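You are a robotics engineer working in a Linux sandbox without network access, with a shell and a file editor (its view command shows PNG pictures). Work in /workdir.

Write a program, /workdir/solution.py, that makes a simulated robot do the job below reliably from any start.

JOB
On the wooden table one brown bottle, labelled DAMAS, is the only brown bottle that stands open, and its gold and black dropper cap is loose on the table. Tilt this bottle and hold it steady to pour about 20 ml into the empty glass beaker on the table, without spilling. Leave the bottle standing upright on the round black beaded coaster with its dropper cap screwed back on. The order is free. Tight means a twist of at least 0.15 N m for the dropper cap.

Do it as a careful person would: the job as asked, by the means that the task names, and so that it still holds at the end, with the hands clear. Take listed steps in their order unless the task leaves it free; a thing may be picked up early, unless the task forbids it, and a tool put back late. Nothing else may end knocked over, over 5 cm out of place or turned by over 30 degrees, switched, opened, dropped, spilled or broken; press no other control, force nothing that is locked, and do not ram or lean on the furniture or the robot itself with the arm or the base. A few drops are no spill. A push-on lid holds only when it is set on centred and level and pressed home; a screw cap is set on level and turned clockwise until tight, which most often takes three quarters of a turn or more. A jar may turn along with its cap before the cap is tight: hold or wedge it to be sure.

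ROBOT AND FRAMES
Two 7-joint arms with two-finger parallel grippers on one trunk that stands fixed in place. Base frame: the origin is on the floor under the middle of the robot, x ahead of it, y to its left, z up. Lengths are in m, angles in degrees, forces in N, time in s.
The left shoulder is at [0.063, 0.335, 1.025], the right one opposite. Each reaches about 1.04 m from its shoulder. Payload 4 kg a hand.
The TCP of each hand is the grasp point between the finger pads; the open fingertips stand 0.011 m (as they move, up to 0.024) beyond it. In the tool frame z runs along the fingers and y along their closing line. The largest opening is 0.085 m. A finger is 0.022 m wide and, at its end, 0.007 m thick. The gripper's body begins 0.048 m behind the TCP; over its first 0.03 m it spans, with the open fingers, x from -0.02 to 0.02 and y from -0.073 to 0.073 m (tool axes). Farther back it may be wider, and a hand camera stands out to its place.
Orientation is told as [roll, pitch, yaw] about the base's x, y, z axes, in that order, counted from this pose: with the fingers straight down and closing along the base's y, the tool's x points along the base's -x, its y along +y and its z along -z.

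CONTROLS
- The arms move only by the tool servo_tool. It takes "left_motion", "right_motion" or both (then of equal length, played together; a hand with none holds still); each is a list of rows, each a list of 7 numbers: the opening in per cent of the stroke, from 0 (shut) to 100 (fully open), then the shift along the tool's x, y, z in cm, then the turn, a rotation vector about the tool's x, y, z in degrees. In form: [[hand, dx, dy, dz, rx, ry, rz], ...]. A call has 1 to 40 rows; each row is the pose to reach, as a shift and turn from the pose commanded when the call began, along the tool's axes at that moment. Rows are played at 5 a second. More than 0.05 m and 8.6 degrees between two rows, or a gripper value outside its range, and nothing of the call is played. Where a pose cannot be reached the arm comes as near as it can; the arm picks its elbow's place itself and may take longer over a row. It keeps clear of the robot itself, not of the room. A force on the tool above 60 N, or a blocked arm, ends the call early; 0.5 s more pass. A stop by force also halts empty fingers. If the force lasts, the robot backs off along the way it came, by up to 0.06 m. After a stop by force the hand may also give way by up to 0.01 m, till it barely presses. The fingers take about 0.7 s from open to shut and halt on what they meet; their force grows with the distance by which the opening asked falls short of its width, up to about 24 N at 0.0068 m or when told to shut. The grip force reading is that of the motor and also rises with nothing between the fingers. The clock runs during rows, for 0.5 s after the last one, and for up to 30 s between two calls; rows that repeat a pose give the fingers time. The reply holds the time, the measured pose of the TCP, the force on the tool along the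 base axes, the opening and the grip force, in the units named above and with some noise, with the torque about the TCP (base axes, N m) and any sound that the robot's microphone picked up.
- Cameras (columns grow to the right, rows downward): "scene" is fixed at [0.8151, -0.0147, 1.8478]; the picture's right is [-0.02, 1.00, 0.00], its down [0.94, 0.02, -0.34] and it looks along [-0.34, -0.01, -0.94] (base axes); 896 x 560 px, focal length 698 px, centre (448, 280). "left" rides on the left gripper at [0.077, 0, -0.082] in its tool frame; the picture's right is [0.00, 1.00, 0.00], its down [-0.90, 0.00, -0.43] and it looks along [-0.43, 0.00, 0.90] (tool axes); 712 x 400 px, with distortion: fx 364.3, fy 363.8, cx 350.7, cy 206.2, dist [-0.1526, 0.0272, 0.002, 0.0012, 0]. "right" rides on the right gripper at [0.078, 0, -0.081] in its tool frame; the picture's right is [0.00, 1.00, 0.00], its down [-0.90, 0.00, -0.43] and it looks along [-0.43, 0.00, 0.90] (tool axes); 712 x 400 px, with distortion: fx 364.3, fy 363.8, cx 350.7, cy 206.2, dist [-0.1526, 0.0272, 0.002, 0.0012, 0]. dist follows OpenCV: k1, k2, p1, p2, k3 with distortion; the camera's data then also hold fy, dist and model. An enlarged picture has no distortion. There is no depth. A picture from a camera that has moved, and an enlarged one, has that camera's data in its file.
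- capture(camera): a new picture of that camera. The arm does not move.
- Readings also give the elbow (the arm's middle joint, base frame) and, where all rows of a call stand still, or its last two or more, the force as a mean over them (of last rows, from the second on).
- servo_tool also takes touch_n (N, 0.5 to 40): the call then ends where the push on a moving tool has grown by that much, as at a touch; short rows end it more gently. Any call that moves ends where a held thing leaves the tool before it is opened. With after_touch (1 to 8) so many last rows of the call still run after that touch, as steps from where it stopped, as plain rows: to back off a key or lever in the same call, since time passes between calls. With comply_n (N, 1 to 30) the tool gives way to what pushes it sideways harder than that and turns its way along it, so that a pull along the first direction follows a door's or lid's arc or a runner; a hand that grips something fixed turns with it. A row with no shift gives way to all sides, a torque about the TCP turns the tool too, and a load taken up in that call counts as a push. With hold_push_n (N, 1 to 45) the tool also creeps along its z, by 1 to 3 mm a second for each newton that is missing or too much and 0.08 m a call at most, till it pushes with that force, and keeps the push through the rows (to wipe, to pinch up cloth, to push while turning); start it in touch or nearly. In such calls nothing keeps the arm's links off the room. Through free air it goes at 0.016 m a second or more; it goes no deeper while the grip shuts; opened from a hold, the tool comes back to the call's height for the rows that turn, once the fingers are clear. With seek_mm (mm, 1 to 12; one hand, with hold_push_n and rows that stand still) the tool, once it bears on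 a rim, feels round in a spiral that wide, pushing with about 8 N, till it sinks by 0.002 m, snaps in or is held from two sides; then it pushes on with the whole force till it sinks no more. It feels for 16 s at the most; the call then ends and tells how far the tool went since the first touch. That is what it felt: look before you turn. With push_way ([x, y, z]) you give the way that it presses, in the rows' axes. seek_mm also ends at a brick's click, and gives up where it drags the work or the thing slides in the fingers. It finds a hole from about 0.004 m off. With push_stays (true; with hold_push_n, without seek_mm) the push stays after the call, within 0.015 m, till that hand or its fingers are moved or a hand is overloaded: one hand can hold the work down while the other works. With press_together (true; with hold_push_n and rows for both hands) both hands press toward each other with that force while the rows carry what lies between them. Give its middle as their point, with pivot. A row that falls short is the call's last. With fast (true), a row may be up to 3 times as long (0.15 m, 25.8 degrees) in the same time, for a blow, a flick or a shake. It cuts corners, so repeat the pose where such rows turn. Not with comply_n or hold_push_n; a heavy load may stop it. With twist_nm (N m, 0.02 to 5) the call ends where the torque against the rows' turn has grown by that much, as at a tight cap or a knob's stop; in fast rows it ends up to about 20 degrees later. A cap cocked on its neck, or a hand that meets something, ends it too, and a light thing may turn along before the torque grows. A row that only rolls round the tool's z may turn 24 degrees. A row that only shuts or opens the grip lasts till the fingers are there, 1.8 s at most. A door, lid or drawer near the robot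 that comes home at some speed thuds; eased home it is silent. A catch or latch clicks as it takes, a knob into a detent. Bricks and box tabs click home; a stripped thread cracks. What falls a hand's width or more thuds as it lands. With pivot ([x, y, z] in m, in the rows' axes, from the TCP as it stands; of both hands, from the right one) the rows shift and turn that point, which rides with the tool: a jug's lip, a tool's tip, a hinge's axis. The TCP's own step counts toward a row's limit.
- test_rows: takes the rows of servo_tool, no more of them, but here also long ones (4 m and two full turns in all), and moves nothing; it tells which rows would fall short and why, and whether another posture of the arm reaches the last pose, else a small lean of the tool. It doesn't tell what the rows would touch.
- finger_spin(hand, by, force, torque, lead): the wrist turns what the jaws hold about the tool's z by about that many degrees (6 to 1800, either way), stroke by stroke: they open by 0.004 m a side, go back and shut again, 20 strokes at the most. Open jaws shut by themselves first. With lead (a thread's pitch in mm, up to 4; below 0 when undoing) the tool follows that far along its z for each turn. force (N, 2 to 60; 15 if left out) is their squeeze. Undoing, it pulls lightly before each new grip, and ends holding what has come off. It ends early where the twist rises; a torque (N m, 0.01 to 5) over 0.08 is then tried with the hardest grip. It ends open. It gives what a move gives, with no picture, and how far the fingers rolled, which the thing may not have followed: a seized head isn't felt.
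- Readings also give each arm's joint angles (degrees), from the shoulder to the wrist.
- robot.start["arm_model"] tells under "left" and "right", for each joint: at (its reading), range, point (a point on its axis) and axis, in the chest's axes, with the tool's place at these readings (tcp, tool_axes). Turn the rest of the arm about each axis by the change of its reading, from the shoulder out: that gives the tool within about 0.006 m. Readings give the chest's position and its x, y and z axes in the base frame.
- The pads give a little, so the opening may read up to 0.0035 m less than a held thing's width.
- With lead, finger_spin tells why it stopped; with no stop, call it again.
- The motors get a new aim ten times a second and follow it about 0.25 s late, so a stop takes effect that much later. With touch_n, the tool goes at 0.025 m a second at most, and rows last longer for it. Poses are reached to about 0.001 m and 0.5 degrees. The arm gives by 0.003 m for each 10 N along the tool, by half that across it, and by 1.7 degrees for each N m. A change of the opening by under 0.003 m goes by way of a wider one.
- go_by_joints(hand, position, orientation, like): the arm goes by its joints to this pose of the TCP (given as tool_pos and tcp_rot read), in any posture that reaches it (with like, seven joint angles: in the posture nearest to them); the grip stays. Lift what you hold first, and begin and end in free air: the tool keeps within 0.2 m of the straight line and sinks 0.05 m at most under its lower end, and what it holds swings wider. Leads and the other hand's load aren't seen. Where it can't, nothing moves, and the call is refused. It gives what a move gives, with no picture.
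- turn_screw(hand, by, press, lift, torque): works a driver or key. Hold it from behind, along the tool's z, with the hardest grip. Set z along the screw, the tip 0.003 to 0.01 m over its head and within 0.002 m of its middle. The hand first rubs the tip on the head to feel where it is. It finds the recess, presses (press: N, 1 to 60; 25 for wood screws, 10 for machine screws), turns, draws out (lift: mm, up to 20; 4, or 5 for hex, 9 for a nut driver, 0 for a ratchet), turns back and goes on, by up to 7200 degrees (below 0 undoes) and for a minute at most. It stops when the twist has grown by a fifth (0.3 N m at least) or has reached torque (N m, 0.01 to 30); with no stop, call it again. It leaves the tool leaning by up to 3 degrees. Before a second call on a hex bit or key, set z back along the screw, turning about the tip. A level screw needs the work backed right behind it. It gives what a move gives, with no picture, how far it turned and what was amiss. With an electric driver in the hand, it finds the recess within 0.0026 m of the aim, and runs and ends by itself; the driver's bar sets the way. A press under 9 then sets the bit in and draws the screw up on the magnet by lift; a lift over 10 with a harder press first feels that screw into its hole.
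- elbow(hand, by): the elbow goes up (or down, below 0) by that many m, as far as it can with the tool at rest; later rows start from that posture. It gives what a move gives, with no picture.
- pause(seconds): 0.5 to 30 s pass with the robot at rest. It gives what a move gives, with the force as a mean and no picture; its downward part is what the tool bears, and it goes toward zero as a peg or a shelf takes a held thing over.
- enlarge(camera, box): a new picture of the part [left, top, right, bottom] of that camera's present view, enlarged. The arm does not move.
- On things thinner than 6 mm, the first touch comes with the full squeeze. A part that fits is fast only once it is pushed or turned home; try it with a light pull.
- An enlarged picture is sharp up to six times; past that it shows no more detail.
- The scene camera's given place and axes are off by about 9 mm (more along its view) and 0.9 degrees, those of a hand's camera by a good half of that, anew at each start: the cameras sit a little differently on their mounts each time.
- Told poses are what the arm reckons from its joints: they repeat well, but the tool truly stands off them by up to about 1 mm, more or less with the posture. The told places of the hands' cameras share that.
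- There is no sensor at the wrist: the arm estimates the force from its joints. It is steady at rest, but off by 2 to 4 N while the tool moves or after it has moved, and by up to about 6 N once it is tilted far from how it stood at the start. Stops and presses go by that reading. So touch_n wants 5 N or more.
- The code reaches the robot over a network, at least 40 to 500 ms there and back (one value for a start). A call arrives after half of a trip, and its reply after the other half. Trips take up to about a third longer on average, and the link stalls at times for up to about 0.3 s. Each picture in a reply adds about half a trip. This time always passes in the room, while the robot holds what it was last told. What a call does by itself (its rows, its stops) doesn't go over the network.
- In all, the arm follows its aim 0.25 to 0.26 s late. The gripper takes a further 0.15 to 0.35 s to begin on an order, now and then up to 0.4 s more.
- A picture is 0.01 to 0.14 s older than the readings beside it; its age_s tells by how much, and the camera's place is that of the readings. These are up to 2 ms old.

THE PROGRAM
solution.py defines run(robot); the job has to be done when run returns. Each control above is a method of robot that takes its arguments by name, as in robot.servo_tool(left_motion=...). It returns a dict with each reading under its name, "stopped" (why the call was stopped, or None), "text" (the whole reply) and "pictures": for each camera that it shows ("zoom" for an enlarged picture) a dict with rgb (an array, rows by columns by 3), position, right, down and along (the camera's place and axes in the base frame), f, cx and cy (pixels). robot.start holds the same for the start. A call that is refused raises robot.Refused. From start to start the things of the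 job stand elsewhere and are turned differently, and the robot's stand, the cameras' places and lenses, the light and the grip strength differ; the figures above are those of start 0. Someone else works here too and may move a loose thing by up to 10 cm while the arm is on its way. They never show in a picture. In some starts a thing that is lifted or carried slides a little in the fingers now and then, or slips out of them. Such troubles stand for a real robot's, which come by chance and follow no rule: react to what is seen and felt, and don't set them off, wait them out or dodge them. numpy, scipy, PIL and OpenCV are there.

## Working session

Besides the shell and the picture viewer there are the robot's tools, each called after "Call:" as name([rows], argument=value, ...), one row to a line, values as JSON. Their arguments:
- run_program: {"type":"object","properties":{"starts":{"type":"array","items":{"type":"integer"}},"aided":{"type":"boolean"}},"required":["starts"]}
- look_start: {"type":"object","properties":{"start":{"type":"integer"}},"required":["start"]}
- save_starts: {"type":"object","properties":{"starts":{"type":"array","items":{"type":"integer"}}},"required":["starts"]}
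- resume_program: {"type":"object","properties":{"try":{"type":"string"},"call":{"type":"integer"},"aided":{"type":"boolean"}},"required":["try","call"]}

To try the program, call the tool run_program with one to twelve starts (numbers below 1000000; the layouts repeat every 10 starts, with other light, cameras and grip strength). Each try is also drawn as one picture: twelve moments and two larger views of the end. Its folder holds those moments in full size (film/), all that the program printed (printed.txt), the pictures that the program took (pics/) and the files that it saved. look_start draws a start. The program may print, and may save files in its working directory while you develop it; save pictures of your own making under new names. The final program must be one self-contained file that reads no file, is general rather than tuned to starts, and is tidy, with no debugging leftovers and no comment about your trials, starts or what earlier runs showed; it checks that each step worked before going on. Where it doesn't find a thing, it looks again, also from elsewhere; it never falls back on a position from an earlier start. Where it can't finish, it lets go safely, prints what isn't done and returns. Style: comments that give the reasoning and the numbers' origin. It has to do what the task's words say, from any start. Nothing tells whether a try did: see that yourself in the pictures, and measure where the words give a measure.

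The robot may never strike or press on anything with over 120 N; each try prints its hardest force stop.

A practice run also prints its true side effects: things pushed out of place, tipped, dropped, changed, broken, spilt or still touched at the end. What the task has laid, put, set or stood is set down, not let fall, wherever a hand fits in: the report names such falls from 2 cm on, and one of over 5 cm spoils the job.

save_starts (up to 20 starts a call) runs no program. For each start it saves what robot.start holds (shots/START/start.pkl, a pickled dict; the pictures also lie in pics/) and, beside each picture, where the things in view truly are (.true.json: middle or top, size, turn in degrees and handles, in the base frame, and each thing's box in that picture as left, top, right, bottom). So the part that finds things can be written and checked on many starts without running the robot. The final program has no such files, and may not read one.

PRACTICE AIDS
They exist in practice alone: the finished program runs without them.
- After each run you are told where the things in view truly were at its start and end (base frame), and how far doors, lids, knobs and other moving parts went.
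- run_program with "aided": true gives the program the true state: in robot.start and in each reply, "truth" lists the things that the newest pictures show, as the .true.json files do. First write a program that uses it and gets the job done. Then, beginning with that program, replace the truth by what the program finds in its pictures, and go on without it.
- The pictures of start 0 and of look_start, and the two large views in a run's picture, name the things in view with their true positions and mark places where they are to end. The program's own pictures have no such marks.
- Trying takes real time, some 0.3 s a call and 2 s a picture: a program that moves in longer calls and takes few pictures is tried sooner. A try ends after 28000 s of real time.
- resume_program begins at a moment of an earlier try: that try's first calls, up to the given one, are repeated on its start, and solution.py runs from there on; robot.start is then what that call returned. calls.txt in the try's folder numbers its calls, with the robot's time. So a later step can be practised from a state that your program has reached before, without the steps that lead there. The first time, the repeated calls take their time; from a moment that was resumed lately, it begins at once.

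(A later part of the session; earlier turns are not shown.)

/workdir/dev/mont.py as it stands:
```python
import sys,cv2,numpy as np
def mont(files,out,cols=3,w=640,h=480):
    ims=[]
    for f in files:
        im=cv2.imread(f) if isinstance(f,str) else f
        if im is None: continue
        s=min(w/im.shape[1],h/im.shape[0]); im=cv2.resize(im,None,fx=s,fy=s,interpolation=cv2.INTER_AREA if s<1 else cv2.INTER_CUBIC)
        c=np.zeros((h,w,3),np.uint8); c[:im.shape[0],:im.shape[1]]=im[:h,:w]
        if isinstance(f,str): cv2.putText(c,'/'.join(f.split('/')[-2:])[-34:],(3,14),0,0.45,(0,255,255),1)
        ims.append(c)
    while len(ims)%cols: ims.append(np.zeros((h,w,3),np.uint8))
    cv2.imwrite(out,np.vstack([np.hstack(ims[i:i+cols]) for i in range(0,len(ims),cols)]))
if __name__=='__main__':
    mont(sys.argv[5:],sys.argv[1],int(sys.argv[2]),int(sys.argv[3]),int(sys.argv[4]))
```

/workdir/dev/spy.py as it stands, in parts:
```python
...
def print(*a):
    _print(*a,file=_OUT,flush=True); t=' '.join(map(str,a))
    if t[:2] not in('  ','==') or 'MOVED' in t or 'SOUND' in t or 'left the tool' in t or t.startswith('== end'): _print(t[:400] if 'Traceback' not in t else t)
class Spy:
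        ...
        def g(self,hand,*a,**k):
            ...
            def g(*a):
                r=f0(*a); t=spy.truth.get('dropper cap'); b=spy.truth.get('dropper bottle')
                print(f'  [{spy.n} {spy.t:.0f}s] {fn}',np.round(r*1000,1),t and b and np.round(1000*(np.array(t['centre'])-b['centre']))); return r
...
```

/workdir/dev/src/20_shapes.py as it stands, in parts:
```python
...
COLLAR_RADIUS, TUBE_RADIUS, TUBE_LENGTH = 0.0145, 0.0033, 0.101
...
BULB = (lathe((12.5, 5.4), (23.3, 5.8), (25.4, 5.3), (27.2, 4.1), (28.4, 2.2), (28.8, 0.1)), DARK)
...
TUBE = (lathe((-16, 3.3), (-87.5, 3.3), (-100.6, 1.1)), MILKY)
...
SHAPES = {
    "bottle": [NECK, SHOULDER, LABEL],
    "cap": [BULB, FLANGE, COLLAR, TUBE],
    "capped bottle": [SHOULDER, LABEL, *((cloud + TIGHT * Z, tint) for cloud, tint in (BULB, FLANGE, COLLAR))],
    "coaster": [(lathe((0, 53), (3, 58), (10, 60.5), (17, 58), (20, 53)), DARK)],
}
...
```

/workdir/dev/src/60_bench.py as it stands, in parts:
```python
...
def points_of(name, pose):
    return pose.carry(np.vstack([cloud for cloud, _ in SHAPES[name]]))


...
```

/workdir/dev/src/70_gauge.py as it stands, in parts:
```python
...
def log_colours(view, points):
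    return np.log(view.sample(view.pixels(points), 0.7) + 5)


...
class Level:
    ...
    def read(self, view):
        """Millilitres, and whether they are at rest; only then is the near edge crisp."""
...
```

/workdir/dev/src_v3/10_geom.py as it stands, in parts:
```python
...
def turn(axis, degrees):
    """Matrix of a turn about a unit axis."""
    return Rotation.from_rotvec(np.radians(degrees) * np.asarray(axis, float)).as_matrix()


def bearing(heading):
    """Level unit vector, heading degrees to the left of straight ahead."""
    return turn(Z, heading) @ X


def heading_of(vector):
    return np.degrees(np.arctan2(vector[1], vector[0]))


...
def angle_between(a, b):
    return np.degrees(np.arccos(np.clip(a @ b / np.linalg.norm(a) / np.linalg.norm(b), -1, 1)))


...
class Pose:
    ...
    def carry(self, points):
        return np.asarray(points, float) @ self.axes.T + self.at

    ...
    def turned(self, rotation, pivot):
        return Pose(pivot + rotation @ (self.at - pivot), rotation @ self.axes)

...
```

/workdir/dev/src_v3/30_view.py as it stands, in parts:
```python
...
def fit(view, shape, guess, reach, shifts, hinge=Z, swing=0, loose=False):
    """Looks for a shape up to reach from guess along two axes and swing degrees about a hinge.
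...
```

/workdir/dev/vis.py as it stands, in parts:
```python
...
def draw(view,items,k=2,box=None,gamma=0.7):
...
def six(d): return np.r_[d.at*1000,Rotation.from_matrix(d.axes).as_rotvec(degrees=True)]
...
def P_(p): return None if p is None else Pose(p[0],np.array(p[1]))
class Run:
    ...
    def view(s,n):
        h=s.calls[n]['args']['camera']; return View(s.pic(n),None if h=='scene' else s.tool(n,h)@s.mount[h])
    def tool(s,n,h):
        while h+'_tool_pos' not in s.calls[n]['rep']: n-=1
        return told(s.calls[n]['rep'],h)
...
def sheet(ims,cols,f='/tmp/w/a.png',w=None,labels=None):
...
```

```bash
cd /workdir; for s in 24 35 36 41; do echo "--- $s"; sed -n '/== park/,/== fit_cap/p' runs/015_start$s/spy.txt | cut -c1-215; done; for s in 24 28 34 36 37 38 39 40 41 42 43; do echo "--- $s"; sed -n '/== fit_cap/,$p' runs/015_start$s/spy.txt | grep -E "check_load left|stop|tube_off|collar" | cut -c1-200; done
```

```text
--- 24
== park_bottle after call 5, t=15, wall=29
  [8 19s] sight right bottle True err [-0.  -1.4 -0.7] sup [[0.45, 0.84, 0.54], [0.45, 0.84, 0.54], [0.45, 0.84, 0.54]] at [0.676  0.0726 0.9388]  cpu 0.16
  [10 22s] sight right bottle True err [ 0.1 -1.3 -0.7] sup [[0.7, 0.82, 0.56], [0.7, 0.82, 0.56], [0.7, 0.82, 0.56]] at [0.6761 0.0727 0.9388]  cpu 0.18
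  [13 27s] check_load right bottle True err [ 0.4 -1.6 -0.7] sup [[0.48, 0.62, 0.39], [0.48, 0.62, 0.39], [0.48, 0.75, 0.11]] at [0.6764 0.0724 0.9388] lean 0.0/0 cpu 0.59
  [15 31s] check_load right bottle True err [ 1.   0.1 -3.8] sup [[0.04, 0.06, 0.09], [0.39, 0.38, 0.31], [0.16, 0.13, 0.29]] at [0.6868 0.0811 0.9367] lean 0.2/2 cpu 0.55
Trying again, as the bottle has slipped in the right hand.
  [17 35s] check_load right bottle True err [-0.5 -2.  -3. ] sup [[0.3, 0.43, 0.38], [0.3, 0.44, 0.39], [0.03, 0.53, 0.49]] at [0.6743 0.0711 0.9935] lean 0.2/3 cpu 0.43
   stop 20 stopped in row 13 (right hand): the force on the tool change 
== park_bottle after call 23, t=51, wall=107
  [26 54s] sight right bottle True err [ 2.6  0.3 -2.1] sup [[0.73, 0.72, 0.31], [0.72, 0.75, 0.31], [0.72, 0.73, 0.29]] at [0.6816 0.0763 0.9374]  cpu 0.14
  [28 56s] sight right bottle True err [ 2.  -0.6 -2.1] sup [[0.62, 0.61, 0.21], [0.62, 0.61, 0.21], [0.62, 0.61, 0.21]] at [0.681  0.0754 0.9374]  cpu 0.21
  [31 62s] check_load right bottle True err [ 1.2  0.1 -2.1] sup [[0.48, 0.6, 0.35], [0.48, 0.6, 0.37], [0.48, 0.71, 0.11]] at [0.6812 0.0751 0.9374] lean 0.0/0 cpu 0.66
  [33 66s] check_load right bottle True err [ 1.3  0.2 -2.5] sup [[0.48, 0.61, 0.41], [0.49, 0.61, 0.4], [0.49, 0.73, 0.08]] at [0.6813 0.0752 0.977 ] lean 0.1/0 cpu 0.64
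  [37 83s] note {'cap': array([ -5.4, -21. ,  -1.7]), 'coaster': 'missing'}
  [39 88s] check_load right bottle True err [-0.9 -2.5 -1.7] sup [[0.19, 0.55, 0.28], [0.4, 0.4, 0.33], [0.43, 0.48, 0.21]] at [0.6467 0.2964 0.9608] lean 0.4/3 cpu 0.59
   stop 41 stopped in row 16 (right hand): the force on the tool change 
  [45 100s] sight right bottle True err [-0.7 -2.8  0.9] sup [[0.4, 0.56, 0.41], [0.4, 0.56, 0.4], [0.4, 0.56, 0.41]] at [0.6523 0.3022 0.9404]  cpu 0.19
== fit_cap after call 46, t=104, wall=220
--- 35
== park_bottle after call 5, t=14, wall=20
  [8 20s] sight right bottle True err [-0.  -0.1  1.1] sup [[0.61, 0.83, 0.68], [0.61, 0.85, 0.68], [0.61, 0.85, 0.68]] at [0.638  0.1499 0.9406]  cpu 0.14
  [10 22s] sight right bottle True err [-0.  -0.   1.1] sup [[0.64, 0.82, 0.61], [0.64, 0.82, 0.61], [0.65, 0.82, 0.61]] at [0.638  0.15   0.9406]  cpu 0.17
  [13 27s] check_load right bottle True err [-0.   0.1  1.1] sup [[0.48, 0.57, 0.49], [0.46, 0.57, 0.49], [0.5, 0.75, 0.22]] at [0.638  0.1501 0.9406] lean 0.0/0 cpu 0.63
  [15 31s] check_load right bottle False err [ 1.2 -0.2 40.8] sup [[0.05, 0.03, 0.15], [0.03, 0.21, 0.3], [0.28, 0.19, 0.2]] at [0.6379 0.1507 0.9813] lean 0.2/0 cpu 0.56
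Trying again, as the bottle has slipped in the right hand.
  [17 34s] check_load right bottle True err [ 3.5 -1.  23.1] sup [[0.08, 0.02, 0.15], [0.15, 0.25, 0.28], [0.16, 0.38, 0.38]] at [0.6626 0.1451 0.9857] lean 20.7/1 cpu 0.58
Not done: standing the bottle down, setting the cap on, screwing it tight, standing the bottle on the coaster. The reason: the right hand can't get to [0.643 0.149 1.085] (None).
   stop 22 stopped in row 14 (right hand): the force on the tool change 
== end after call 24, t=48, wall=93, began 20:26:15
--- 36
== park_bottle after call 5, t=15, wall=29
  [8 19s] sight right bottle True err [-0.1 -0.3  0.6] sup [[0.8, 0.81, 0.62], [0.8, 0.81, 0.62], [0.8, 0.81, 0.62]] at [0.6339 0.0807 0.9401]  cpu 0.16
  [10 21s] sight right bottle True err [ 0.  -0.3  0.6] sup [[0.71, 0.79, 0.63], [0.71, 0.79, 0.63], [0.71, 0.79, 0.63]] at [0.634  0.0807 0.9401]  cpu 0.19
  [13 27s] check_load right bottle True err [ 0.3 -0.5 -0.4] sup [[0.47, 0.56, 0.38], [0.47, 0.56, 0.38], [0.56, 0.74, 0.15]] at [0.6343 0.0805 0.9401] lean 0.0/0 cpu 0.66
  [15 30s] check_load right bottle True err [ 0.2 -0.8  0.7] sup [[0.49, 0.59, 0.39], [0.48, 0.58, 0.41], [0.47, 0.58, 0.49]] at [0.6342 0.0802 0.9802] lean 0.0/0 cpu 0.63
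  [19 47s] note {'cap': array([ -0. , -11.7,  -0.4]), 'coaster': 'missing'}
   stop 20 stopped in row 13 (right hand): the held thing left the tool; the commanded pose is now the measured one 
Trying again, as the bottle has slipped in the right hand.
  [29 67s] note {'bottle': array([2.9, 2.7, 0.6])}
== park_bottle after call 29, t=67, wall=128
  [32 72s] sight right bottle True err [0.5 0.2 0.6] sup [[0.88, 0.75, 0.49], [0.88, 0.75, 0.5], [0.88, 0.75, 0.49]] at [0.6175 0.1962 0.9401]  cpu 0.16
  [34 74s] sight right bottle True err [ 0.  -0.5  0.6] sup [[0.73, 0.76, 0.49], [0.73, 0.76, 0.49], [0.73, 0.76, 0.49]] at [0.617  0.1955 0.9401]  cpu 0.21
  [37 80s] check_load right bottle True err [ 0.6 -0.8  0.6] sup [[0.5, 0.56, 0.45], [0.5, 0.56, 0.45], [0.51, 0.58, 0.48]] at [0.6176 0.1952 0.9401] lean 0.0/0 cpu 0.63
  [39 83s] check_load right bottle True err [ 0.1 -0.5  0.5] sup [[0.48, 0.57, 0.48], [0.48, 0.57, 0.48], [0.47, 0.55, 0.46]] at [0.6171 0.1955 0.98  ] lean 0.0/0 cpu 0.62
  [43 88s] note {'cap': 'missing', 'coaster': 'missing'}
  [45 92s] check_load right bottle True err [ 0.3 -1.1  0.3] sup [[0.5, 0.57, 0.47], [0.5, 0.59, 0.47], [0.5, 0.58, 0.51]] at [0.6004 0.2802 0.9648] lean 0.3/0 cpu 0.64
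   stop 47 stopped in row 16 (right hand): the force on the tool change 
  [51 104s] sight right bottle True err [0.1 0.1 0.8] sup [[0.87, 0.77, 0.6], [0.87, 0.77, 0.6], [0.86, 0.77, 0.6]] at [0.6001 0.2801 0.9403]  cpu 0.19
== fit_cap after call 52, t=108, wall=215
--- 41
== park_bottle after call 5, t=14, wall=22
  [8 18s] sight right bottle True err [-0.2 -0.5  0.9] sup [[0.07, 0.15, 0.1], [0.7, 0.82, 0.68], [0.7, 0.82, 0.68]] at [0.6668 0.1715 0.9404]  cpu 0.16
  [10 20s] sight right bottle True err [-0.2 -0.5  0.9] sup [[0.68, 0.76, 0.62], [0.68, 0.76, 0.62], [0.68, 0.76, 0.62]] at [0.6668 0.1715 0.9404]  cpu 0.20
  [13 26s] check_load right bottle True err [-0.2 -0.5  0.9] sup [[0.56, 0.6, 0.39], [0.55, 0.61, 0.39], [0.58, 0.65, 0.23]] at [0.6668 0.1715 0.9404] lean 0.0/0 cpu 0.59
  [15 29s] check_load right bottle True err [ 5.2  1.2 -4.9] sup [[0.05, 0.05, 0.14], [0.43, 0.35, 0.21], [0.07, 0.45, 0.48]] at [0.6721 0.1742 0.9476] lean 0.1/0 cpu 0.57
Trying again, as the bottle has slipped in the right hand.
  [17 32s] check_load right bottle True err [ 2.   0.5 -0.9] sup [[0.32, 0.7, 0.2], [0.31, 0.7, 0.18], [0.07, 0.47, 0.47]] at [0.6633 0.1706 1.0046] lean 0.3/0 cpu 0.47
   stop 20 stopped in row 13 (right hand): the force on the tool change 
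== park_bottle after call 23, t=46, wall=112
  [26 49s] sight right bottle True err [ 2.2  0.7 -1. ] sup [[0.7, 0.63, 0.54], [0.7, 0.63, 0.54], [0.7, 0.63, 0.54]] at [0.6672 0.1707 0.9385]  cpu 0.14
  [28 51s] sight right bottle True err [ 1.9  1.2 -1. ] sup [[0.36, 0.48, 0.28], [0.36, 0.48, 0.28], [0.36, 0.48, 0.27]] at [0.6669 0.1712 0.9385]  cpu 0.18
  [31 56s] check_load right bottle True err [ 2.  -0.1 -1. ] sup [[0.55, 0.59, 0.4], [0.55, 0.59, 0.4], [0.56, 0.68, 0.19]] at [0.667  0.1709 0.9385] lean 0.0/0 cpu 0.57
  [33 59s] check_load right bottle True err [ 2.  -0.1 -1.3] sup [[0.52, 0.61, 0.39], [0.52, 0.61, 0.39], [0.52, 0.62, 0.39]] at [0.667  0.1709 0.9782] lean 0.0/0 cpu 0.58
  [37 72s] note {'cap': 'missing', 'coaster': 'missing'}
  [39 76s] check_load right bottle True err [ 1.6  1.3 -0.9] sup [[0.49, 0.64, 0.46], [0.49, 0.64, 0.46], [0.48, 0.47, 0.29]] at [0.6007 0.2505 0.9656] lean 0.2/0 cpu 0.63
   stop 41 stopped in row 18 (right hand): the force on the tool change 
  [45 87s] sight right bottle True err [ 1.5  1.1 -1. ] sup [[0.71, 0.57, 0.28], [0.71, 0.57, 0.28], [0.72, 0.57, 0.28]] at [0.5995 0.2501 0.9385]  cpu 0.19
== fit_cap after call 46, t=91, wall=193
--- 24
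  [63 139s] check_load left cap True err [ 0.6 -0.  -1.3] sup [[0.71, 0.23, 0.19, 0.1], [0.73, 0.23, 0.19, 0.11], [0.66, 0.17, 0.29, 0.03]] at [0.6518 0.3019 1.2065] lean 0.4/0 cpu 0.26
  [78 164s] tube_offset [-0.9  0.7  0. ] [-1.  1. 55.]
  [79 164s] tube_offset [-0.1 -0.1  0. ] [-1.  1. 55.]
  [81 166s] tube_offset [-0.1  0.1  0. ] [ 0.  0. 55.]
  [82 166s] tube_offset [ 0.1  0.1 -0. ] [ 0.  0. 55.]
   stop 83 stopped in row 18 (left hand): the force on the tool changed 
   stop 88 the twist at the wrist rose to the torque asked for 365.0
  [91 230s] collar_height 120.1 [ 0.  0. 21.]
--- 28
  [45 92s] check_load left cap True err [-0.1  0.4  0.1] sup [[0.64, 0.22, 0.44, 0.08], [0.34, 0.32, 0.07, 0.01], [0.61, 0.16, 0.25, 0.09]] at [0.64   0.2494 1.2079] lean 0.0/0 cpu 0.27
   stop 59 stopped in row 11 (left hand): the force on the tool changed 
  [66 121s] check_load left cap True err [-0.1 -0.6  0.3] sup [[0.61, 0.22, 0.37, 0.07], [0.64, 0.22, 0.36, 0.08], [0.54, 0.17, 0.2, 0.11]] at [0.6399 0.2484 1.2091] lean 0.1/0 cpu 0.26
  [81 141s] tube_offset [-0.9  0.6  0. ] [-1.  1. 53.]
  [82 141s] tube_offset [ 0.1  0.1 -0. ] [-1.  1. 53.]
  [84 143s] tube_offset [-0.3  0.2  0. ] [-1.  0. 52.]
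  [85 143s] tube_offset [-0.3 -0.5  0. ] [-1.  0. 52.]
   stop 86 stopped in row 17 (left hand): the force on the tool changed 
   stop 91 the twist at the wrist rose to the torque asked for 375.0
  [94 202s] collar_height 120.5 [ 0.  0. 21.]
--- 34
  [45 97s] check_load left cap True err [ 0.4  1.  -0.7] sup [[0.81, 0.26, 0.23, 0.09], [0.81, 0.26, 0.23, 0.09], [0.81, 0.22, 0.26, 0.16]] at [0.6505 0.3    1.2071] lean 0.1/0 cpu 0.30
  [60 120s] tube_offset [ 1.  -0.7 -0. ] [ 1.  0. 54.]
  [61 120s] tube_offset [ 0.2  0.3 -0. ] [ 1.  0. 54.]
  [63 122s] tube_offset [ 0.2 -0.2 -0. ] [ 0.  0. 54.]
  [64 122s] tube_offset [-0.1 -0.2  0. ] [ 0.  0. 54.]
   stop 65 stopped in row 18 (left hand): the force on the tool changed 
   stop 70 the twist at the wrist rose to the torque asked for 365.0
  [73 183s] collar_height 120.8 [ 0.  0. 21.]
--- 36
  [69 140s] check_load left cap True err [ 0.5 -0.1 -0.4] sup [[0.61, 0.23, 0.26, 0.11], [0.61, 0.23, 0.35, 0.14], [0.54, 0.23, 0.33, 0.23]] at [0.5981 0.2807 1.2064] lean 0.9/1 cpu 0.27
  [84 164s] tube_offset [ 0.6 -0.4 -0. ] [ 1. -1. 56.]
  [85 164s] tube_offset [-0.2 -0.3  0. ] [ 1. -1. 56.]
  [87 166s] tube_offset [-0.1  0.1  0. ] [ 0.  0. 56.]
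  [88 166s] tube_offset [-0.1 -0.1  0. ] [ 0.  0. 56.]
   stop 89 stopped in row 18 (left hand): the force on the tool changed 
   stop 94 the twist at the wrist rose to the torque asked for 346.0
  [97 228s] collar_height 120.5 [-1.  0. 21.]
--- 37
  [45 92s] check_load left cap True err [-3.8  0.4  0.4] sup [[0.68, 0.12, 0.18, 0.03], [0.68, 0.15, 0.19, 0.04], [0.75, 0.3, 0.43, 0.02]] at [0.6378 0.2506 1.208 ] lean 5.0/3 cpu 0.26
   stop 59 stopped in row 5 (left hand): the force on the tool changed  
  [66 120s] check_load left cap True err [-2.8 -0.8 -0.1] sup [[0.7, 0.25, 0.4, 0.02], [0.71, 0.25, 0.38, 0.02], [0.68, 0.19, 0.23, 0.08]] at [0.64   0.2497 1.2077] lean 1.0/2 cpu 0.27
  [81 141s] tube_offset [ 1.5 -0.9 -0. ] [ 2. -1. 52.]
  [82 141s] tube_offset [ 0.4  0.6 -0. ] [ 2. -1. 52.]
  [84 142s] tube_offset [ 0.1 -0.1 -0. ] [ 1. -1. 52.]
  [85 142s] tube_offset [-0.1 -0.1  0. ] [ 1. -1. 52.]
   stop 86 stopped in row 18 (left hand): the force on the tool changed 
   stop 91 the twist at the wrist rose to the torque asked for 375.0
  [94 203s] collar_height 120.6 [ 0.  0. 21.]
--- 38
  [45 108s] check_load left cap True err [-0.3  0.5 -0.1] sup [[0.62, 0.25, 0.35, 0.05], [0.66, 0.29, 0.35, 0.05], [0.49, 0.07, 0.26, 0.05]] at [0.6406 0.2503 1.2097] lean 0.3/0 cpu 0.26
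  [60 134s] tube_offset [ 0.8 -0.6 -0. ] [ 0.  0. 52.]
  [61 134s] tube_offset [ 0.1  0.1 -0. ] [ 0.  0. 52.]
  [63 138s] tube_offset [ 0.1 -0.1 -0. ] [ 0.  1. 52.]
  [64 138s] tube_offset [ 0.2  0.3 -0. ] [ 0.  1. 52.]
   stop 65 stopped in row 18 (left hand): the force on the tool changed 
   stop 70 the twist at the wrist rose to the torque asked for 376.0
  [73 202s] collar_height 120.6 [ 0.  0. 21.]
--- 39
  [45 106s] check_load left cap True err [-0.8  0.1  0.7] sup [[0.62, 0.22, 0.22, 0.09], [0.62, 0.22, 0.22, 0.09], [0.59, 0.22, 0.21, 0.1]] at [0.649  0.25   1.2085] lean 0.3/0 cpu 0.27
  [60 132s] tube_offset [-0.7  0.4  0. ] [ 0.  2. 52.]
  [61 132s] tube_offset [ 0.6  0.8 -0. ] [ 0.  2. 52.]
  [63 135s] tube_offset [-0.4  0.3  0. ] [ 0.  1. 52.]
  [64 135s] tube_offset [ 0.  0. -0.] [ 0.  1. 52.]
   stop 65 stopped in row 17 (left hand): the force on the tool changed 
   stop 70 the twist at the wrist rose to the torque asked for 361.0
  [73 197s] collar_height 120.3 [ 0.  0. 21.]
--- 40
  [45 97s] check_load left cap True err [0.7 0.9 0.8] sup [[0.43, 0.25, 0.44, 0.12], [0.39, 0.25, 0.44, 0.12], [0.63, 0.18, 0.26, 0.1]] at [0.59   0.2688 1.2066] lean 0.5/1 cpu 0.28
  [60 120s] tube_offset [-0.  0.  0.] [ 0.  0. 53.]
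  [61 120s] tube_offset [-0.1 -0.2  0. ] [ 0.  0. 53.]
   stop 62 stopped in row 18 (left hand): the force on the tool changed 
   stop 67 the twist at the wrist rose to the torque asked for 360.0
  [70 182s] collar_height 120.8 [ 0.  0. 21.]
--- 41
  [63 120s] check_load left cap True err [-1.1  1.2 -1.3] sup [[0.62, 0.26, 0.25, 0.14], [0.61, 0.26, 0.25, 0.14], [0.62, 0.26, 0.22, 0.15]] at [0.6001 0.2499 1.2055] lean 0.6/1 cpu 0.26
   stop 77 stopped in row 6 (left hand): the force on the tool changed  
  [84 148s] check_load left cap True err [-1.   1.1 -1.7] sup [[0.73, 0.26, 0.32, 0.04], [0.76, 0.25, 0.32, 0.04], [0.73, 0.22, 0.34, 0.12]] at [0.5987 0.2482 1.2071] lean 0.4/1 cpu 0.26
  [99 169s] tube_offset [ 0.6 -0.4 -0. ] [ 1.  0. 54.]
  [100 169s] tube_offset [ 0.1  0.2 -0. ] [ 1.  0. 54.]
  [102 171s] tube_offset [ 0.3 -0.2 -0. ] [ 0.  0. 54.]
  [103 171s] tube_offset [-0.5 -0.7  0. ] [ 0.  0. 54.]
  [105 173s] tube_offset [-0.  0.  0.] [ 1.  1. 54.]
  [106 173s] tube_offset [ 0.4  0.6 -0. ] [ 1.  1. 54.]
  [108 175s] tube_offset [ 0.3 -0.2 -0. ] [ 0.  0. 54.]
  [109 175s] tube_offset [-0.5 -0.7  0. ] [ 0.  0. 54.]
   stop 111 stopped in row 18 (left hand): the force on the tool changed 
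   stop 116 the twist at the wrist rose to the torque asked for 387.0
  [119 238s] collar_height 120.5 [ 0.  0. 21.]
--- 42
  [45 91s] check_load left cap True err [-0.7  0.2  0.2] sup [[0.68, 0.21, 0.28, 0.14], [0.68, 0.21, 0.28, 0.14], [0.68, 0.21, 0.28, 0.14]] at [0.5994 0.2808 1.206 ] lean 0.6/1 cpu 0.31
  [60 111s] tube_offset [ 2.5 -1.4 -0. ] [ 3. -1. 52.]
  [61 111s] tube_offset [ 0.2  0.2 -0. ] [ 3. -1. 52.]
  [63 113s] tube_offset [-0.1  0.   0. ] [ 0.  0. 52.]
  [64 113s] tube_offset [-0.4 -0.5  0. ] [ 0.  0. 52.]
   stop 65 stopped in row 18 (left hand): the force on the tool changed 
   stop 70 the twist at the wrist rose to the torque asked for 352.0
  [73 172s] collar_height 120.5 [ 0.  0. 21.]
--- 43
  [45 90s] check_load left cap True err [-1.2  0.   1.3] sup [[0.61, 0.25, 0.34, 0.19], [0.64, 0.29, 0.34, 0.19], [0.68, 0.31, 0.29, 0.18]] at [0.5977 0.2463 1.2111] lean 0.4/1 cpu 0.28
  [60 109s] tube_offset [-0.9  0.7  0. ] [-2.  0. 52.]
  [61 109s] tube_offset [-0.5 -0.7  0. ] [-2.  0. 52.]
  [63 110s] tube_offset [-0.  0.  0.] [-1. -1. 52.]
  [64 110s] tube_offset [-0.5 -0.7  0. ] [-1. -1. 52.]
  [66 112s] tube_offset [ 0.5 -0.4 -0. ] [ 0.  0. 52.]
  [67 112s] tube_offset [ 0.2  0.3 -0. ] [ 0.  0. 52.]
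  [69 113s] tube_offset [-0.2  0.2  0. ] [-1.  0. 52.]
  [70 113s] tube_offset [ 0.1  0.2 -0. ] [-1.  0. 52.]
   stop 71 stopped in row 18 (left hand): the force on the tool changed 
   stop 76 the twist at the wrist rose to the torque asked for 360.0
  [79 172s] collar_height 120.4 [-1.  0. 21.]
```

```bash
cd /workdir; cat > /tmp/w/p12.py <<'EOF'
exec(open('/workdir/dev/vis.py').read())
ims=[];lab=[]
for s in (24,28,37,41,42,40):
    R=Run(f'015_start{s}')
    e=[e for e in R.events if e['name']=='@check_load' and e['hand']=='left'][0]
    n=e['n']; T=R.tool(n,'left')
    if s in (28,): ims.append(draw(R.view(n),[],k=1)); lab.append('full')
    v=R.view(n+1)
    ims.append(draw(v,[(SHAPES['cap'],T@P_(e['after']['hands']['left']['load']),(0,255,0))],k=1)); lab.append(f'{s}:{n}'); print(v.size)
    print(s,six(P_(e['before']['hands']['left']['load'])),six(P_(e['after']['hands']['left']['load'])))
cv2.imwrite('/tmp/w/b.png',cv2.resize(ims[1],None,fx=1.5,fy=1.5)); del ims[1]; del lab[1]
sheet([cv2.resize(i,None,fx=2,fy=2) for i in ims],6,labels=lab)
H=max(i.shape[0] for i in ims); cv2.imwrite('/tmp/w/a.png',np.hstack([cv2.resize(i,(int(i.shape[1]*900/i.shape[0]),900)) for i in ims]))
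for s,n in((28,59),(37,59),(41,77),(42,59),(40,59)):
    R=Run(f'015_start{s}'); r=R.calls[n]['rep']; print(s,r['stopped'],r['left_tool_pos'],R.calls[n-1]['rep']['left_tool_pos'],r['left_wrist_force'],R.calls[n-1]['rep']['left_wrist_force'],r['right_wrist_force'],[ (t['name'],t['centre'],t.get('tilt')) for t in r.get('truth',[]) if 'dropper' in t['name']])
EOF
python3 /tmp/w/p12.py
```

```text
[712 398]
24 [   0.1314    0.       16.6411    0.1801 -130.0995    0.387 ] [   1.8086    0.       17.6289    0.1805 -129.9316    0.3865]
[712 398]
28 [  -0.4193    0.       16.225     0.17   -130.2       0.139 ] [   0.1201   -0.       16.6524    0.17   -130.1653    0.139 ]
[712 398]
37 [  -0.7803    0.       16.4969   -0.2579 -130.2002    0.1262] [  -0.996     0.       14.762    -0.2479 -125.3228    0.1347]
[712 398]
41 [  -0.3433   -0.       16.3655    0.0249 -129.8       0.0532] [  -0.3096   -0.       16.9885    0.025  -129.5493    0.0531]
[712 398]
42 [  -0.6591    0.       16.037     0.1147 -130.0993   -0.4346] [   1.0533    0.       16.3431    0.1147 -130.1017   -0.4346]
[712 398]
40 [  -0.7792    0.       16.2532    0.1801 -130.0001   -0.0676] [   1.373     0.       18.8623    0.1798 -129.7901   -0.0678]
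28 stopped in row 11 (left hand): the force on the tool changed by as much as was asked; the commanded pose now lies on the row's line, as far along as the tool got [0.6294, 0.2579, 1.1526] [0.6302, 0.2578, 1.1895] [4.6, 0.1, 0.6] [2.7, -0.9, 0.9] [1.6, 0.5, -3.2] [('dropper bottle', [0.64, 0.25, 1.004], 0), ('dropper cap', [0.64, 0.251, 1.105], 0)]
37 stopped in row 5 (left hand): the force on the tool changed by as much as was asked; the commanded pose now lies on the row's line, as far along as the tool got [0.6284, 0.2558, 1.1769] [0.6285, 0.2554, 1.1858] [1.2, 1.2, 0.0] [0.3, 1.6, -1.8] [-0.5, -0.3, 0.2] [('dropper bottle', [0.64, 0.25, 1.004], 0), ('dropper cap', [0.643, 0.249, 1.132], 2)]
41 stopped in row 6 (left hand): the force on the tool changed by as much as was asked; the commanded pose now lies on the row's line, as far along as the tool got [0.5889, 0.257, 1.1788] [0.5888, 0.2558, 1.1875] [-0.1, 0.4, -0.7] [0.2, 1.1, -2.1] [1.1, -1.5, -2.8] [('dropper bottle', [0.598, 0.249, 1.004], 0), ('dropper cap', [0.602, 0.248, 1.132], 2)]
42 None [0.5933, 0.2856, 1.104] [0.5927, 0.2862, 1.1891] [0.3, 0.2, -0.3] [0.4, 0.4, -0.4] [0.0, 0.9, 0.3] [('dropper bottle', [0.6, 0.28, 1.004], 0), ('dropper cap', [0.603, 0.279, 1.056], 0)]
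40 None [0.5792, 0.2786, 1.1065] [0.5796, 0.2798, 1.193] [-1.1, 0.4, 1.4] [-0.5, 0.2, 1.4] [-0.1, -3.2, 0.6] [('dropper bottle', [0.59, 0.27, 1.003], 0), ('dropper cap', [0.59, 0.27, 1.056], 0)]
```

View /tmp/w/a.png

```text
read_image /tmp/w/a.png failed: ret.returncode=1, ret.stderr=b'convert: the picture is 9660x900 pixels; each side may be at most 4096\n'
```

View /tmp/w/b.png

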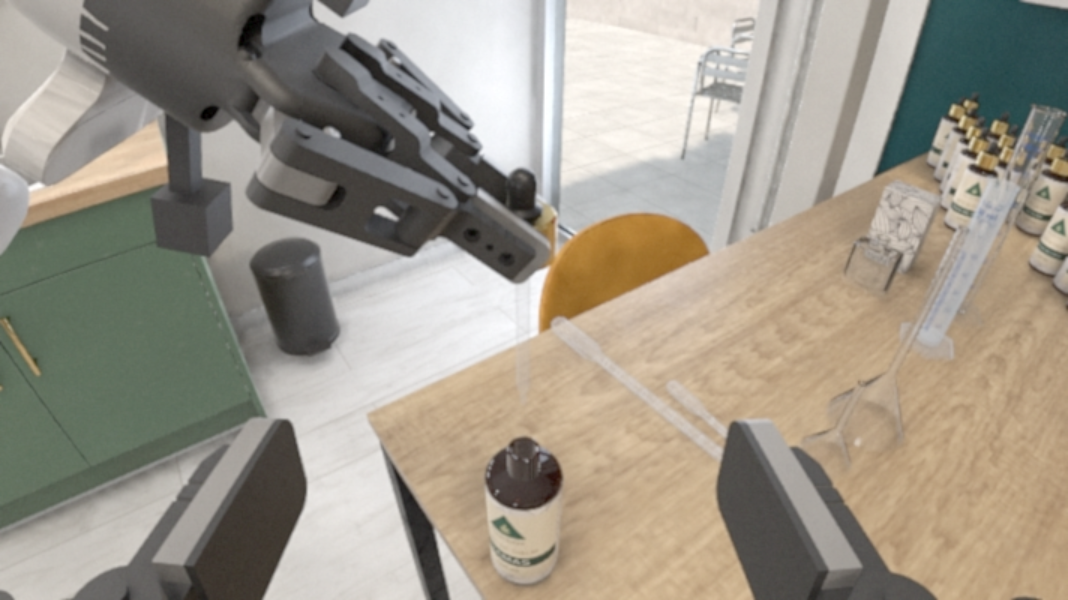

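```bash
cd /workdir; cat > /tmp/w/p13.py <<'EOF'
exec(open('/workdir/dev/vis.py').read())
ims=[];lab=[]
for s in (24,28,37,41,42,40,36,43):
    R=Run(f'015_start{s}')
    e=[e for e in R.events if e['name']=='@check_load' and e['hand']=='left'][0]
    n=e['n']; T=R.tool(n,'left')
    v=R.view(n+1)
    im=draw(v,[(SHAPES['cap'],T@P_(e['after']['hands']['left']['load']),(0,255,0))],k=2,gamma=1); raw=draw(v,[],k=2,gamma=1)
    ims.append(np.hstack([raw[:,600:840],im[:,600:840]])); lab.append(f'{s}:{n}')
sheet(ims,4,labels=lab,w=480)
EOF
python3 /tmp/w/p13.py
```

```text
(no output)
```

View /tmp/w/a.png

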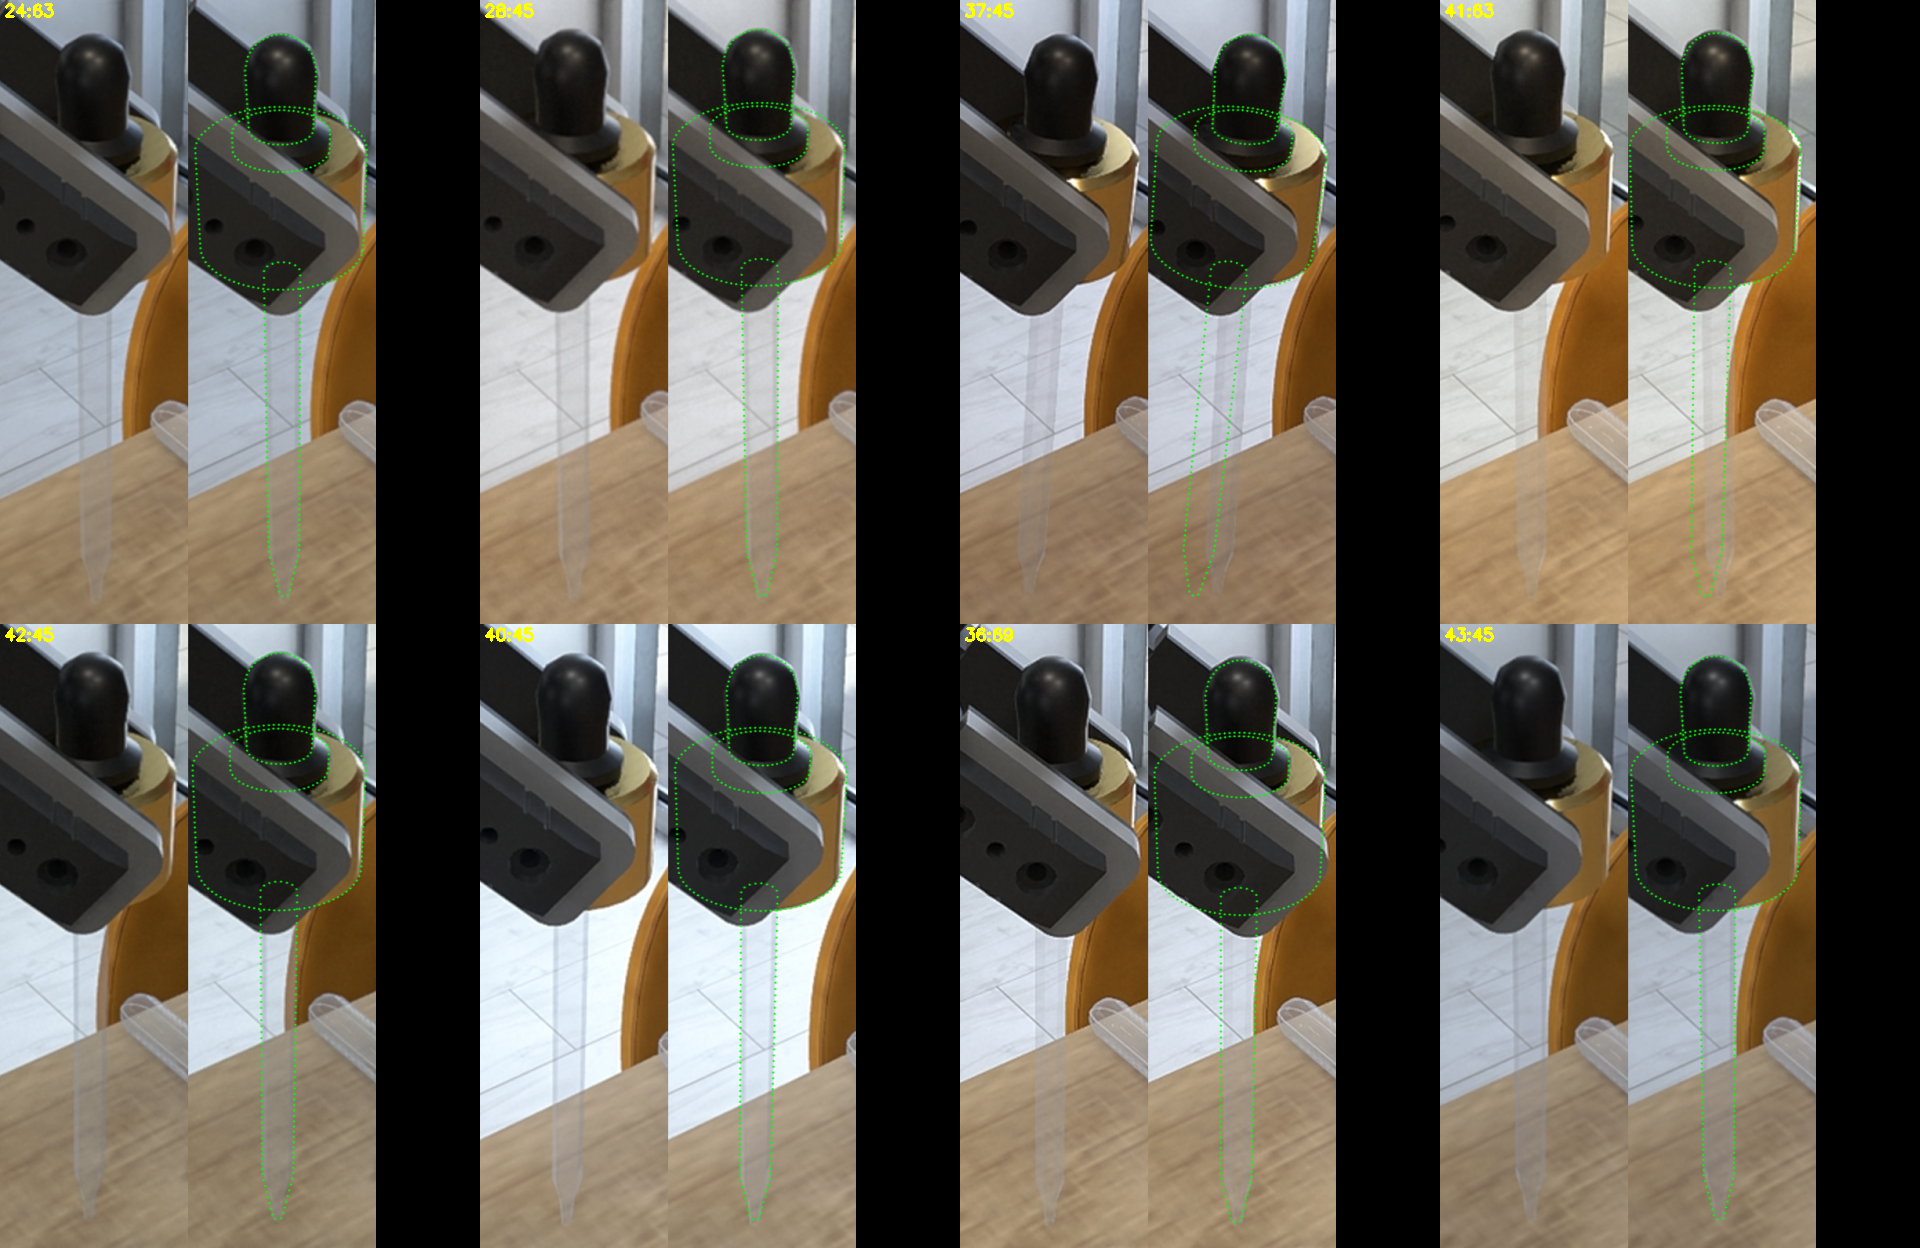

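```bash
cd /workdir; cat > /tmp/w/p14.py <<'EOF'
exec(open('/workdir/dev/vis.py').read())
def hanging_cap(view, guess, dbg=None):
    ahead = bearing(heading_of(guess.at - view.camera.at))
    side = np.cross(Z, ahead)
    cap, support = fit(view, [BULB], guess, 0.012, (side, Z))
    pivot, angles = cap.carry(0.022 * Z), np.arange(-15, 15.1, 0.2)
    axis = cap.carry(np.outer(np.linspace(-0.032, -0.087, 56), Z))
    axes = np.array([(axis - pivot) @ turn(ahead, angle).T + pivot for angle in angles])
    steps = []
    for way in (side, -side):
        inside, outside = (log_colours(view, axes + (TUBE_RADIUS + gap) * way) for gap in (-0.0007, 0.0007))
        steps.append((inside - outside).reshape(len(angles), 7, 8, 3).mean(axis=2))
    band = np.minimum(np.abs(np.median([*steps, 0 * steps[0]], axis=0)), 0.06).max(axis=2).mean(axis=1)
    band = np.convolve(band, np.ones(3) / 3, "same")
    if dbg is not None: dbg.append((angles,band))
    return cap.turned(turn(ahead, angles[band.argmax()]), pivot), support[0], band.max(), band[np.abs(angles-angles[band.argmax()])>1.5].max()
ims=[];lab=[];dbg=[]
for s in (24,28,34,36,37,38,39,40,41,42,43):
    R=Run(f'015_start{s}')
    for e in [e for e in R.events if e['name']=='@check_load' and e['hand']=='left']:
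        n=e['n']; T=R.tool(n,'left'); v=R.view(n+1); g=T@P_(e['before']['hands']['left']['load'])
        p,su,b,b2=hanging_cap(v,g,dbg)
        out=[]
        for sw,sh in((8,0.005),(-9,-0.006)):
            q,*_=hanging_cap(v,g.turned(turn(T.axes[:,1],sw),g.at)+sh*Z+sh*T.axes[:,0]); out.append(1e3*np.abs(points_of('cap',q)-points_of('cap',p)).max())
        print(s,n,'sup %.2f band %.3f other %.3f'%(su,b,b2),'err',np.round(1e3*(p.carry(-0.0368*Z)-e['truth']['centre']),1),'lean %.1f'%angle_between(p.axes[:,2],Z),e['truth']['tilt'],np.round(out,1))
        ims.append(draw(v,[([BULB,TUBE],p,(0,255,0))],k=2,gamma=1)[:,620:820]); lab.append(f'{s}:{n}')
cv2.imwrite('/tmp/w/a.png',np.hstack(ims[:14])[:, :4000])
print('touch forces')
for d in sorted(glob.glob('runs/01[45]_*')):
    R=Run(d[5:]); out=[]
    for n,e in R.calls.items():
        if e['args'].get('touch_n') and e['rep'].get('stopped'):
            h='left' if 'left_motion' in e['args'] else 'right'; k=n-1
            while h+'_wrist_force' not in R.calls[k]['rep']: k-=1
            out.append(f"{h[0]}{n}:{e['rep'][h+'_wrist_force'][2]-R.calls[k]['rep'][h+'_wrist_force'][2]:.1f}")
    print(d[5:],*out)
EOF
python3 /tmp/w/p14.py
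```

```text
24 63 sup 0.76 band 0.057 other 0.029 err [ 0.6 -0.  -1.2] lean 0.4 0 [0.5 0.5]
28 45 sup 0.82 band 0.058 other 0.021 err [0.  0.4 0.2] lean 0.0 0 [0.2 0.4]
28 66 sup 0.72 band 0.059 other 0.023 err [-0.1 -0.6  0.4] lean 0.2 0 [0.7 0.4]
34 45 sup 0.86 band 0.048 other 0.026 err [0.3 1.  0. ] lean 0.2 0 [0.8 0.4]
36 69 sup 0.73 band 0.034 other 0.020 err [ 0.7 -0.2  0.2] lean 0.7 1 [0.3 0.3]
37 45 sup 0.69 band 0.055 other 0.023 err [-1.8 -1.   0.1] lean 2.5 3 [0.8 0.4]
37 66 sup 0.70 band 0.048 other 0.029 err [-1.3 -1.8  0.6] lean 2.4 2 [0.5 0.8]
38 45 sup 0.68 band 0.058 other 0.020 err [-0.3  0.5 -0.1] lean 0.3 0 [0.3 0.3]
39 45 sup 0.73 band 0.051 other 0.025 err [-1.   0.2  1.3] lean 0.3 0 [0.4 0.6]
40 45 sup 0.85 band 0.057 other 0.021 err [0.7 0.9 1.1] lean 0.5 1 [0.3 0.4]
41 63 sup 0.82 band 0.031 other 0.028 err [ 0.2  0.3 -0.4] lean 0.9 1 [0.2 0.5]
41 84 sup 0.79 band 0.033 other 0.024 err [-0.2  0.5 -0.7] lean 1.4 1 [0.3 0.4]
42 45 sup 0.74 band 0.042 other 0.031 err [-0.6  0.1  0.3] lean 0.6 1 [0.9 0.2]
43 45 sup 0.72 band 0.039 other 0.023 err [-1.2  0.   1.9] lean 0.3 1 [0.4 0.7]
touch forces
014_start20 r88:1.3 l127:1.4 r147:6.6
014_start21 r99:4.2 l138:2.2 r158:3.2
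014_start22 r105:2.8 l144:1.0 r164:3.2
014_start24 r87:5.0 l120:0.5 l128:-0.4 l142:-1.4 l173:3.4 l181:2.9 l192:1.5 l205:-1.3 l242:1.0
014_start25 r93:1.9 l132:0.0 r152:2.9
014_start26 r53:1.1
014_start27 r105:2.3 l147:0.5 r167:2.0
014_start28 r89:0.9 l125:1.6 l146:-0.6 l160:0.6 r180:1.6
014_start29 r92:1.9 l131:1.2 r151:3.0
014_start31 r138:2.8 l174:2.5 r194:2.4
014_start32 r107:1.6 l146:5.1 r166:0.8
014_start33 r95:3.8 l131:0.8 r151:1.3
015_start24 r20:3.0 r41:4.1 l83:-0.2
015_start28 r23:1.8 l59:-0.3 l86:1.0
015_start34 r23:2.0 l65:1.1
015_start35 r22:2.0
015_start36 r47:2.5 l89:1.3
015_start37 r23:2.0 l59:1.8 l86:1.0
015_start38 r23:1.4 l65:2.6
015_start39 r23:0.3 l65:1.5
015_start40 r23:1.6 l62:0.4
015_start41 r20:1.5 r41:2.5 l77:1.4 l111:0.9
015_start42 r23:1.1 l65:1.3
015_start43 r23:3.8 l71:0.4
```

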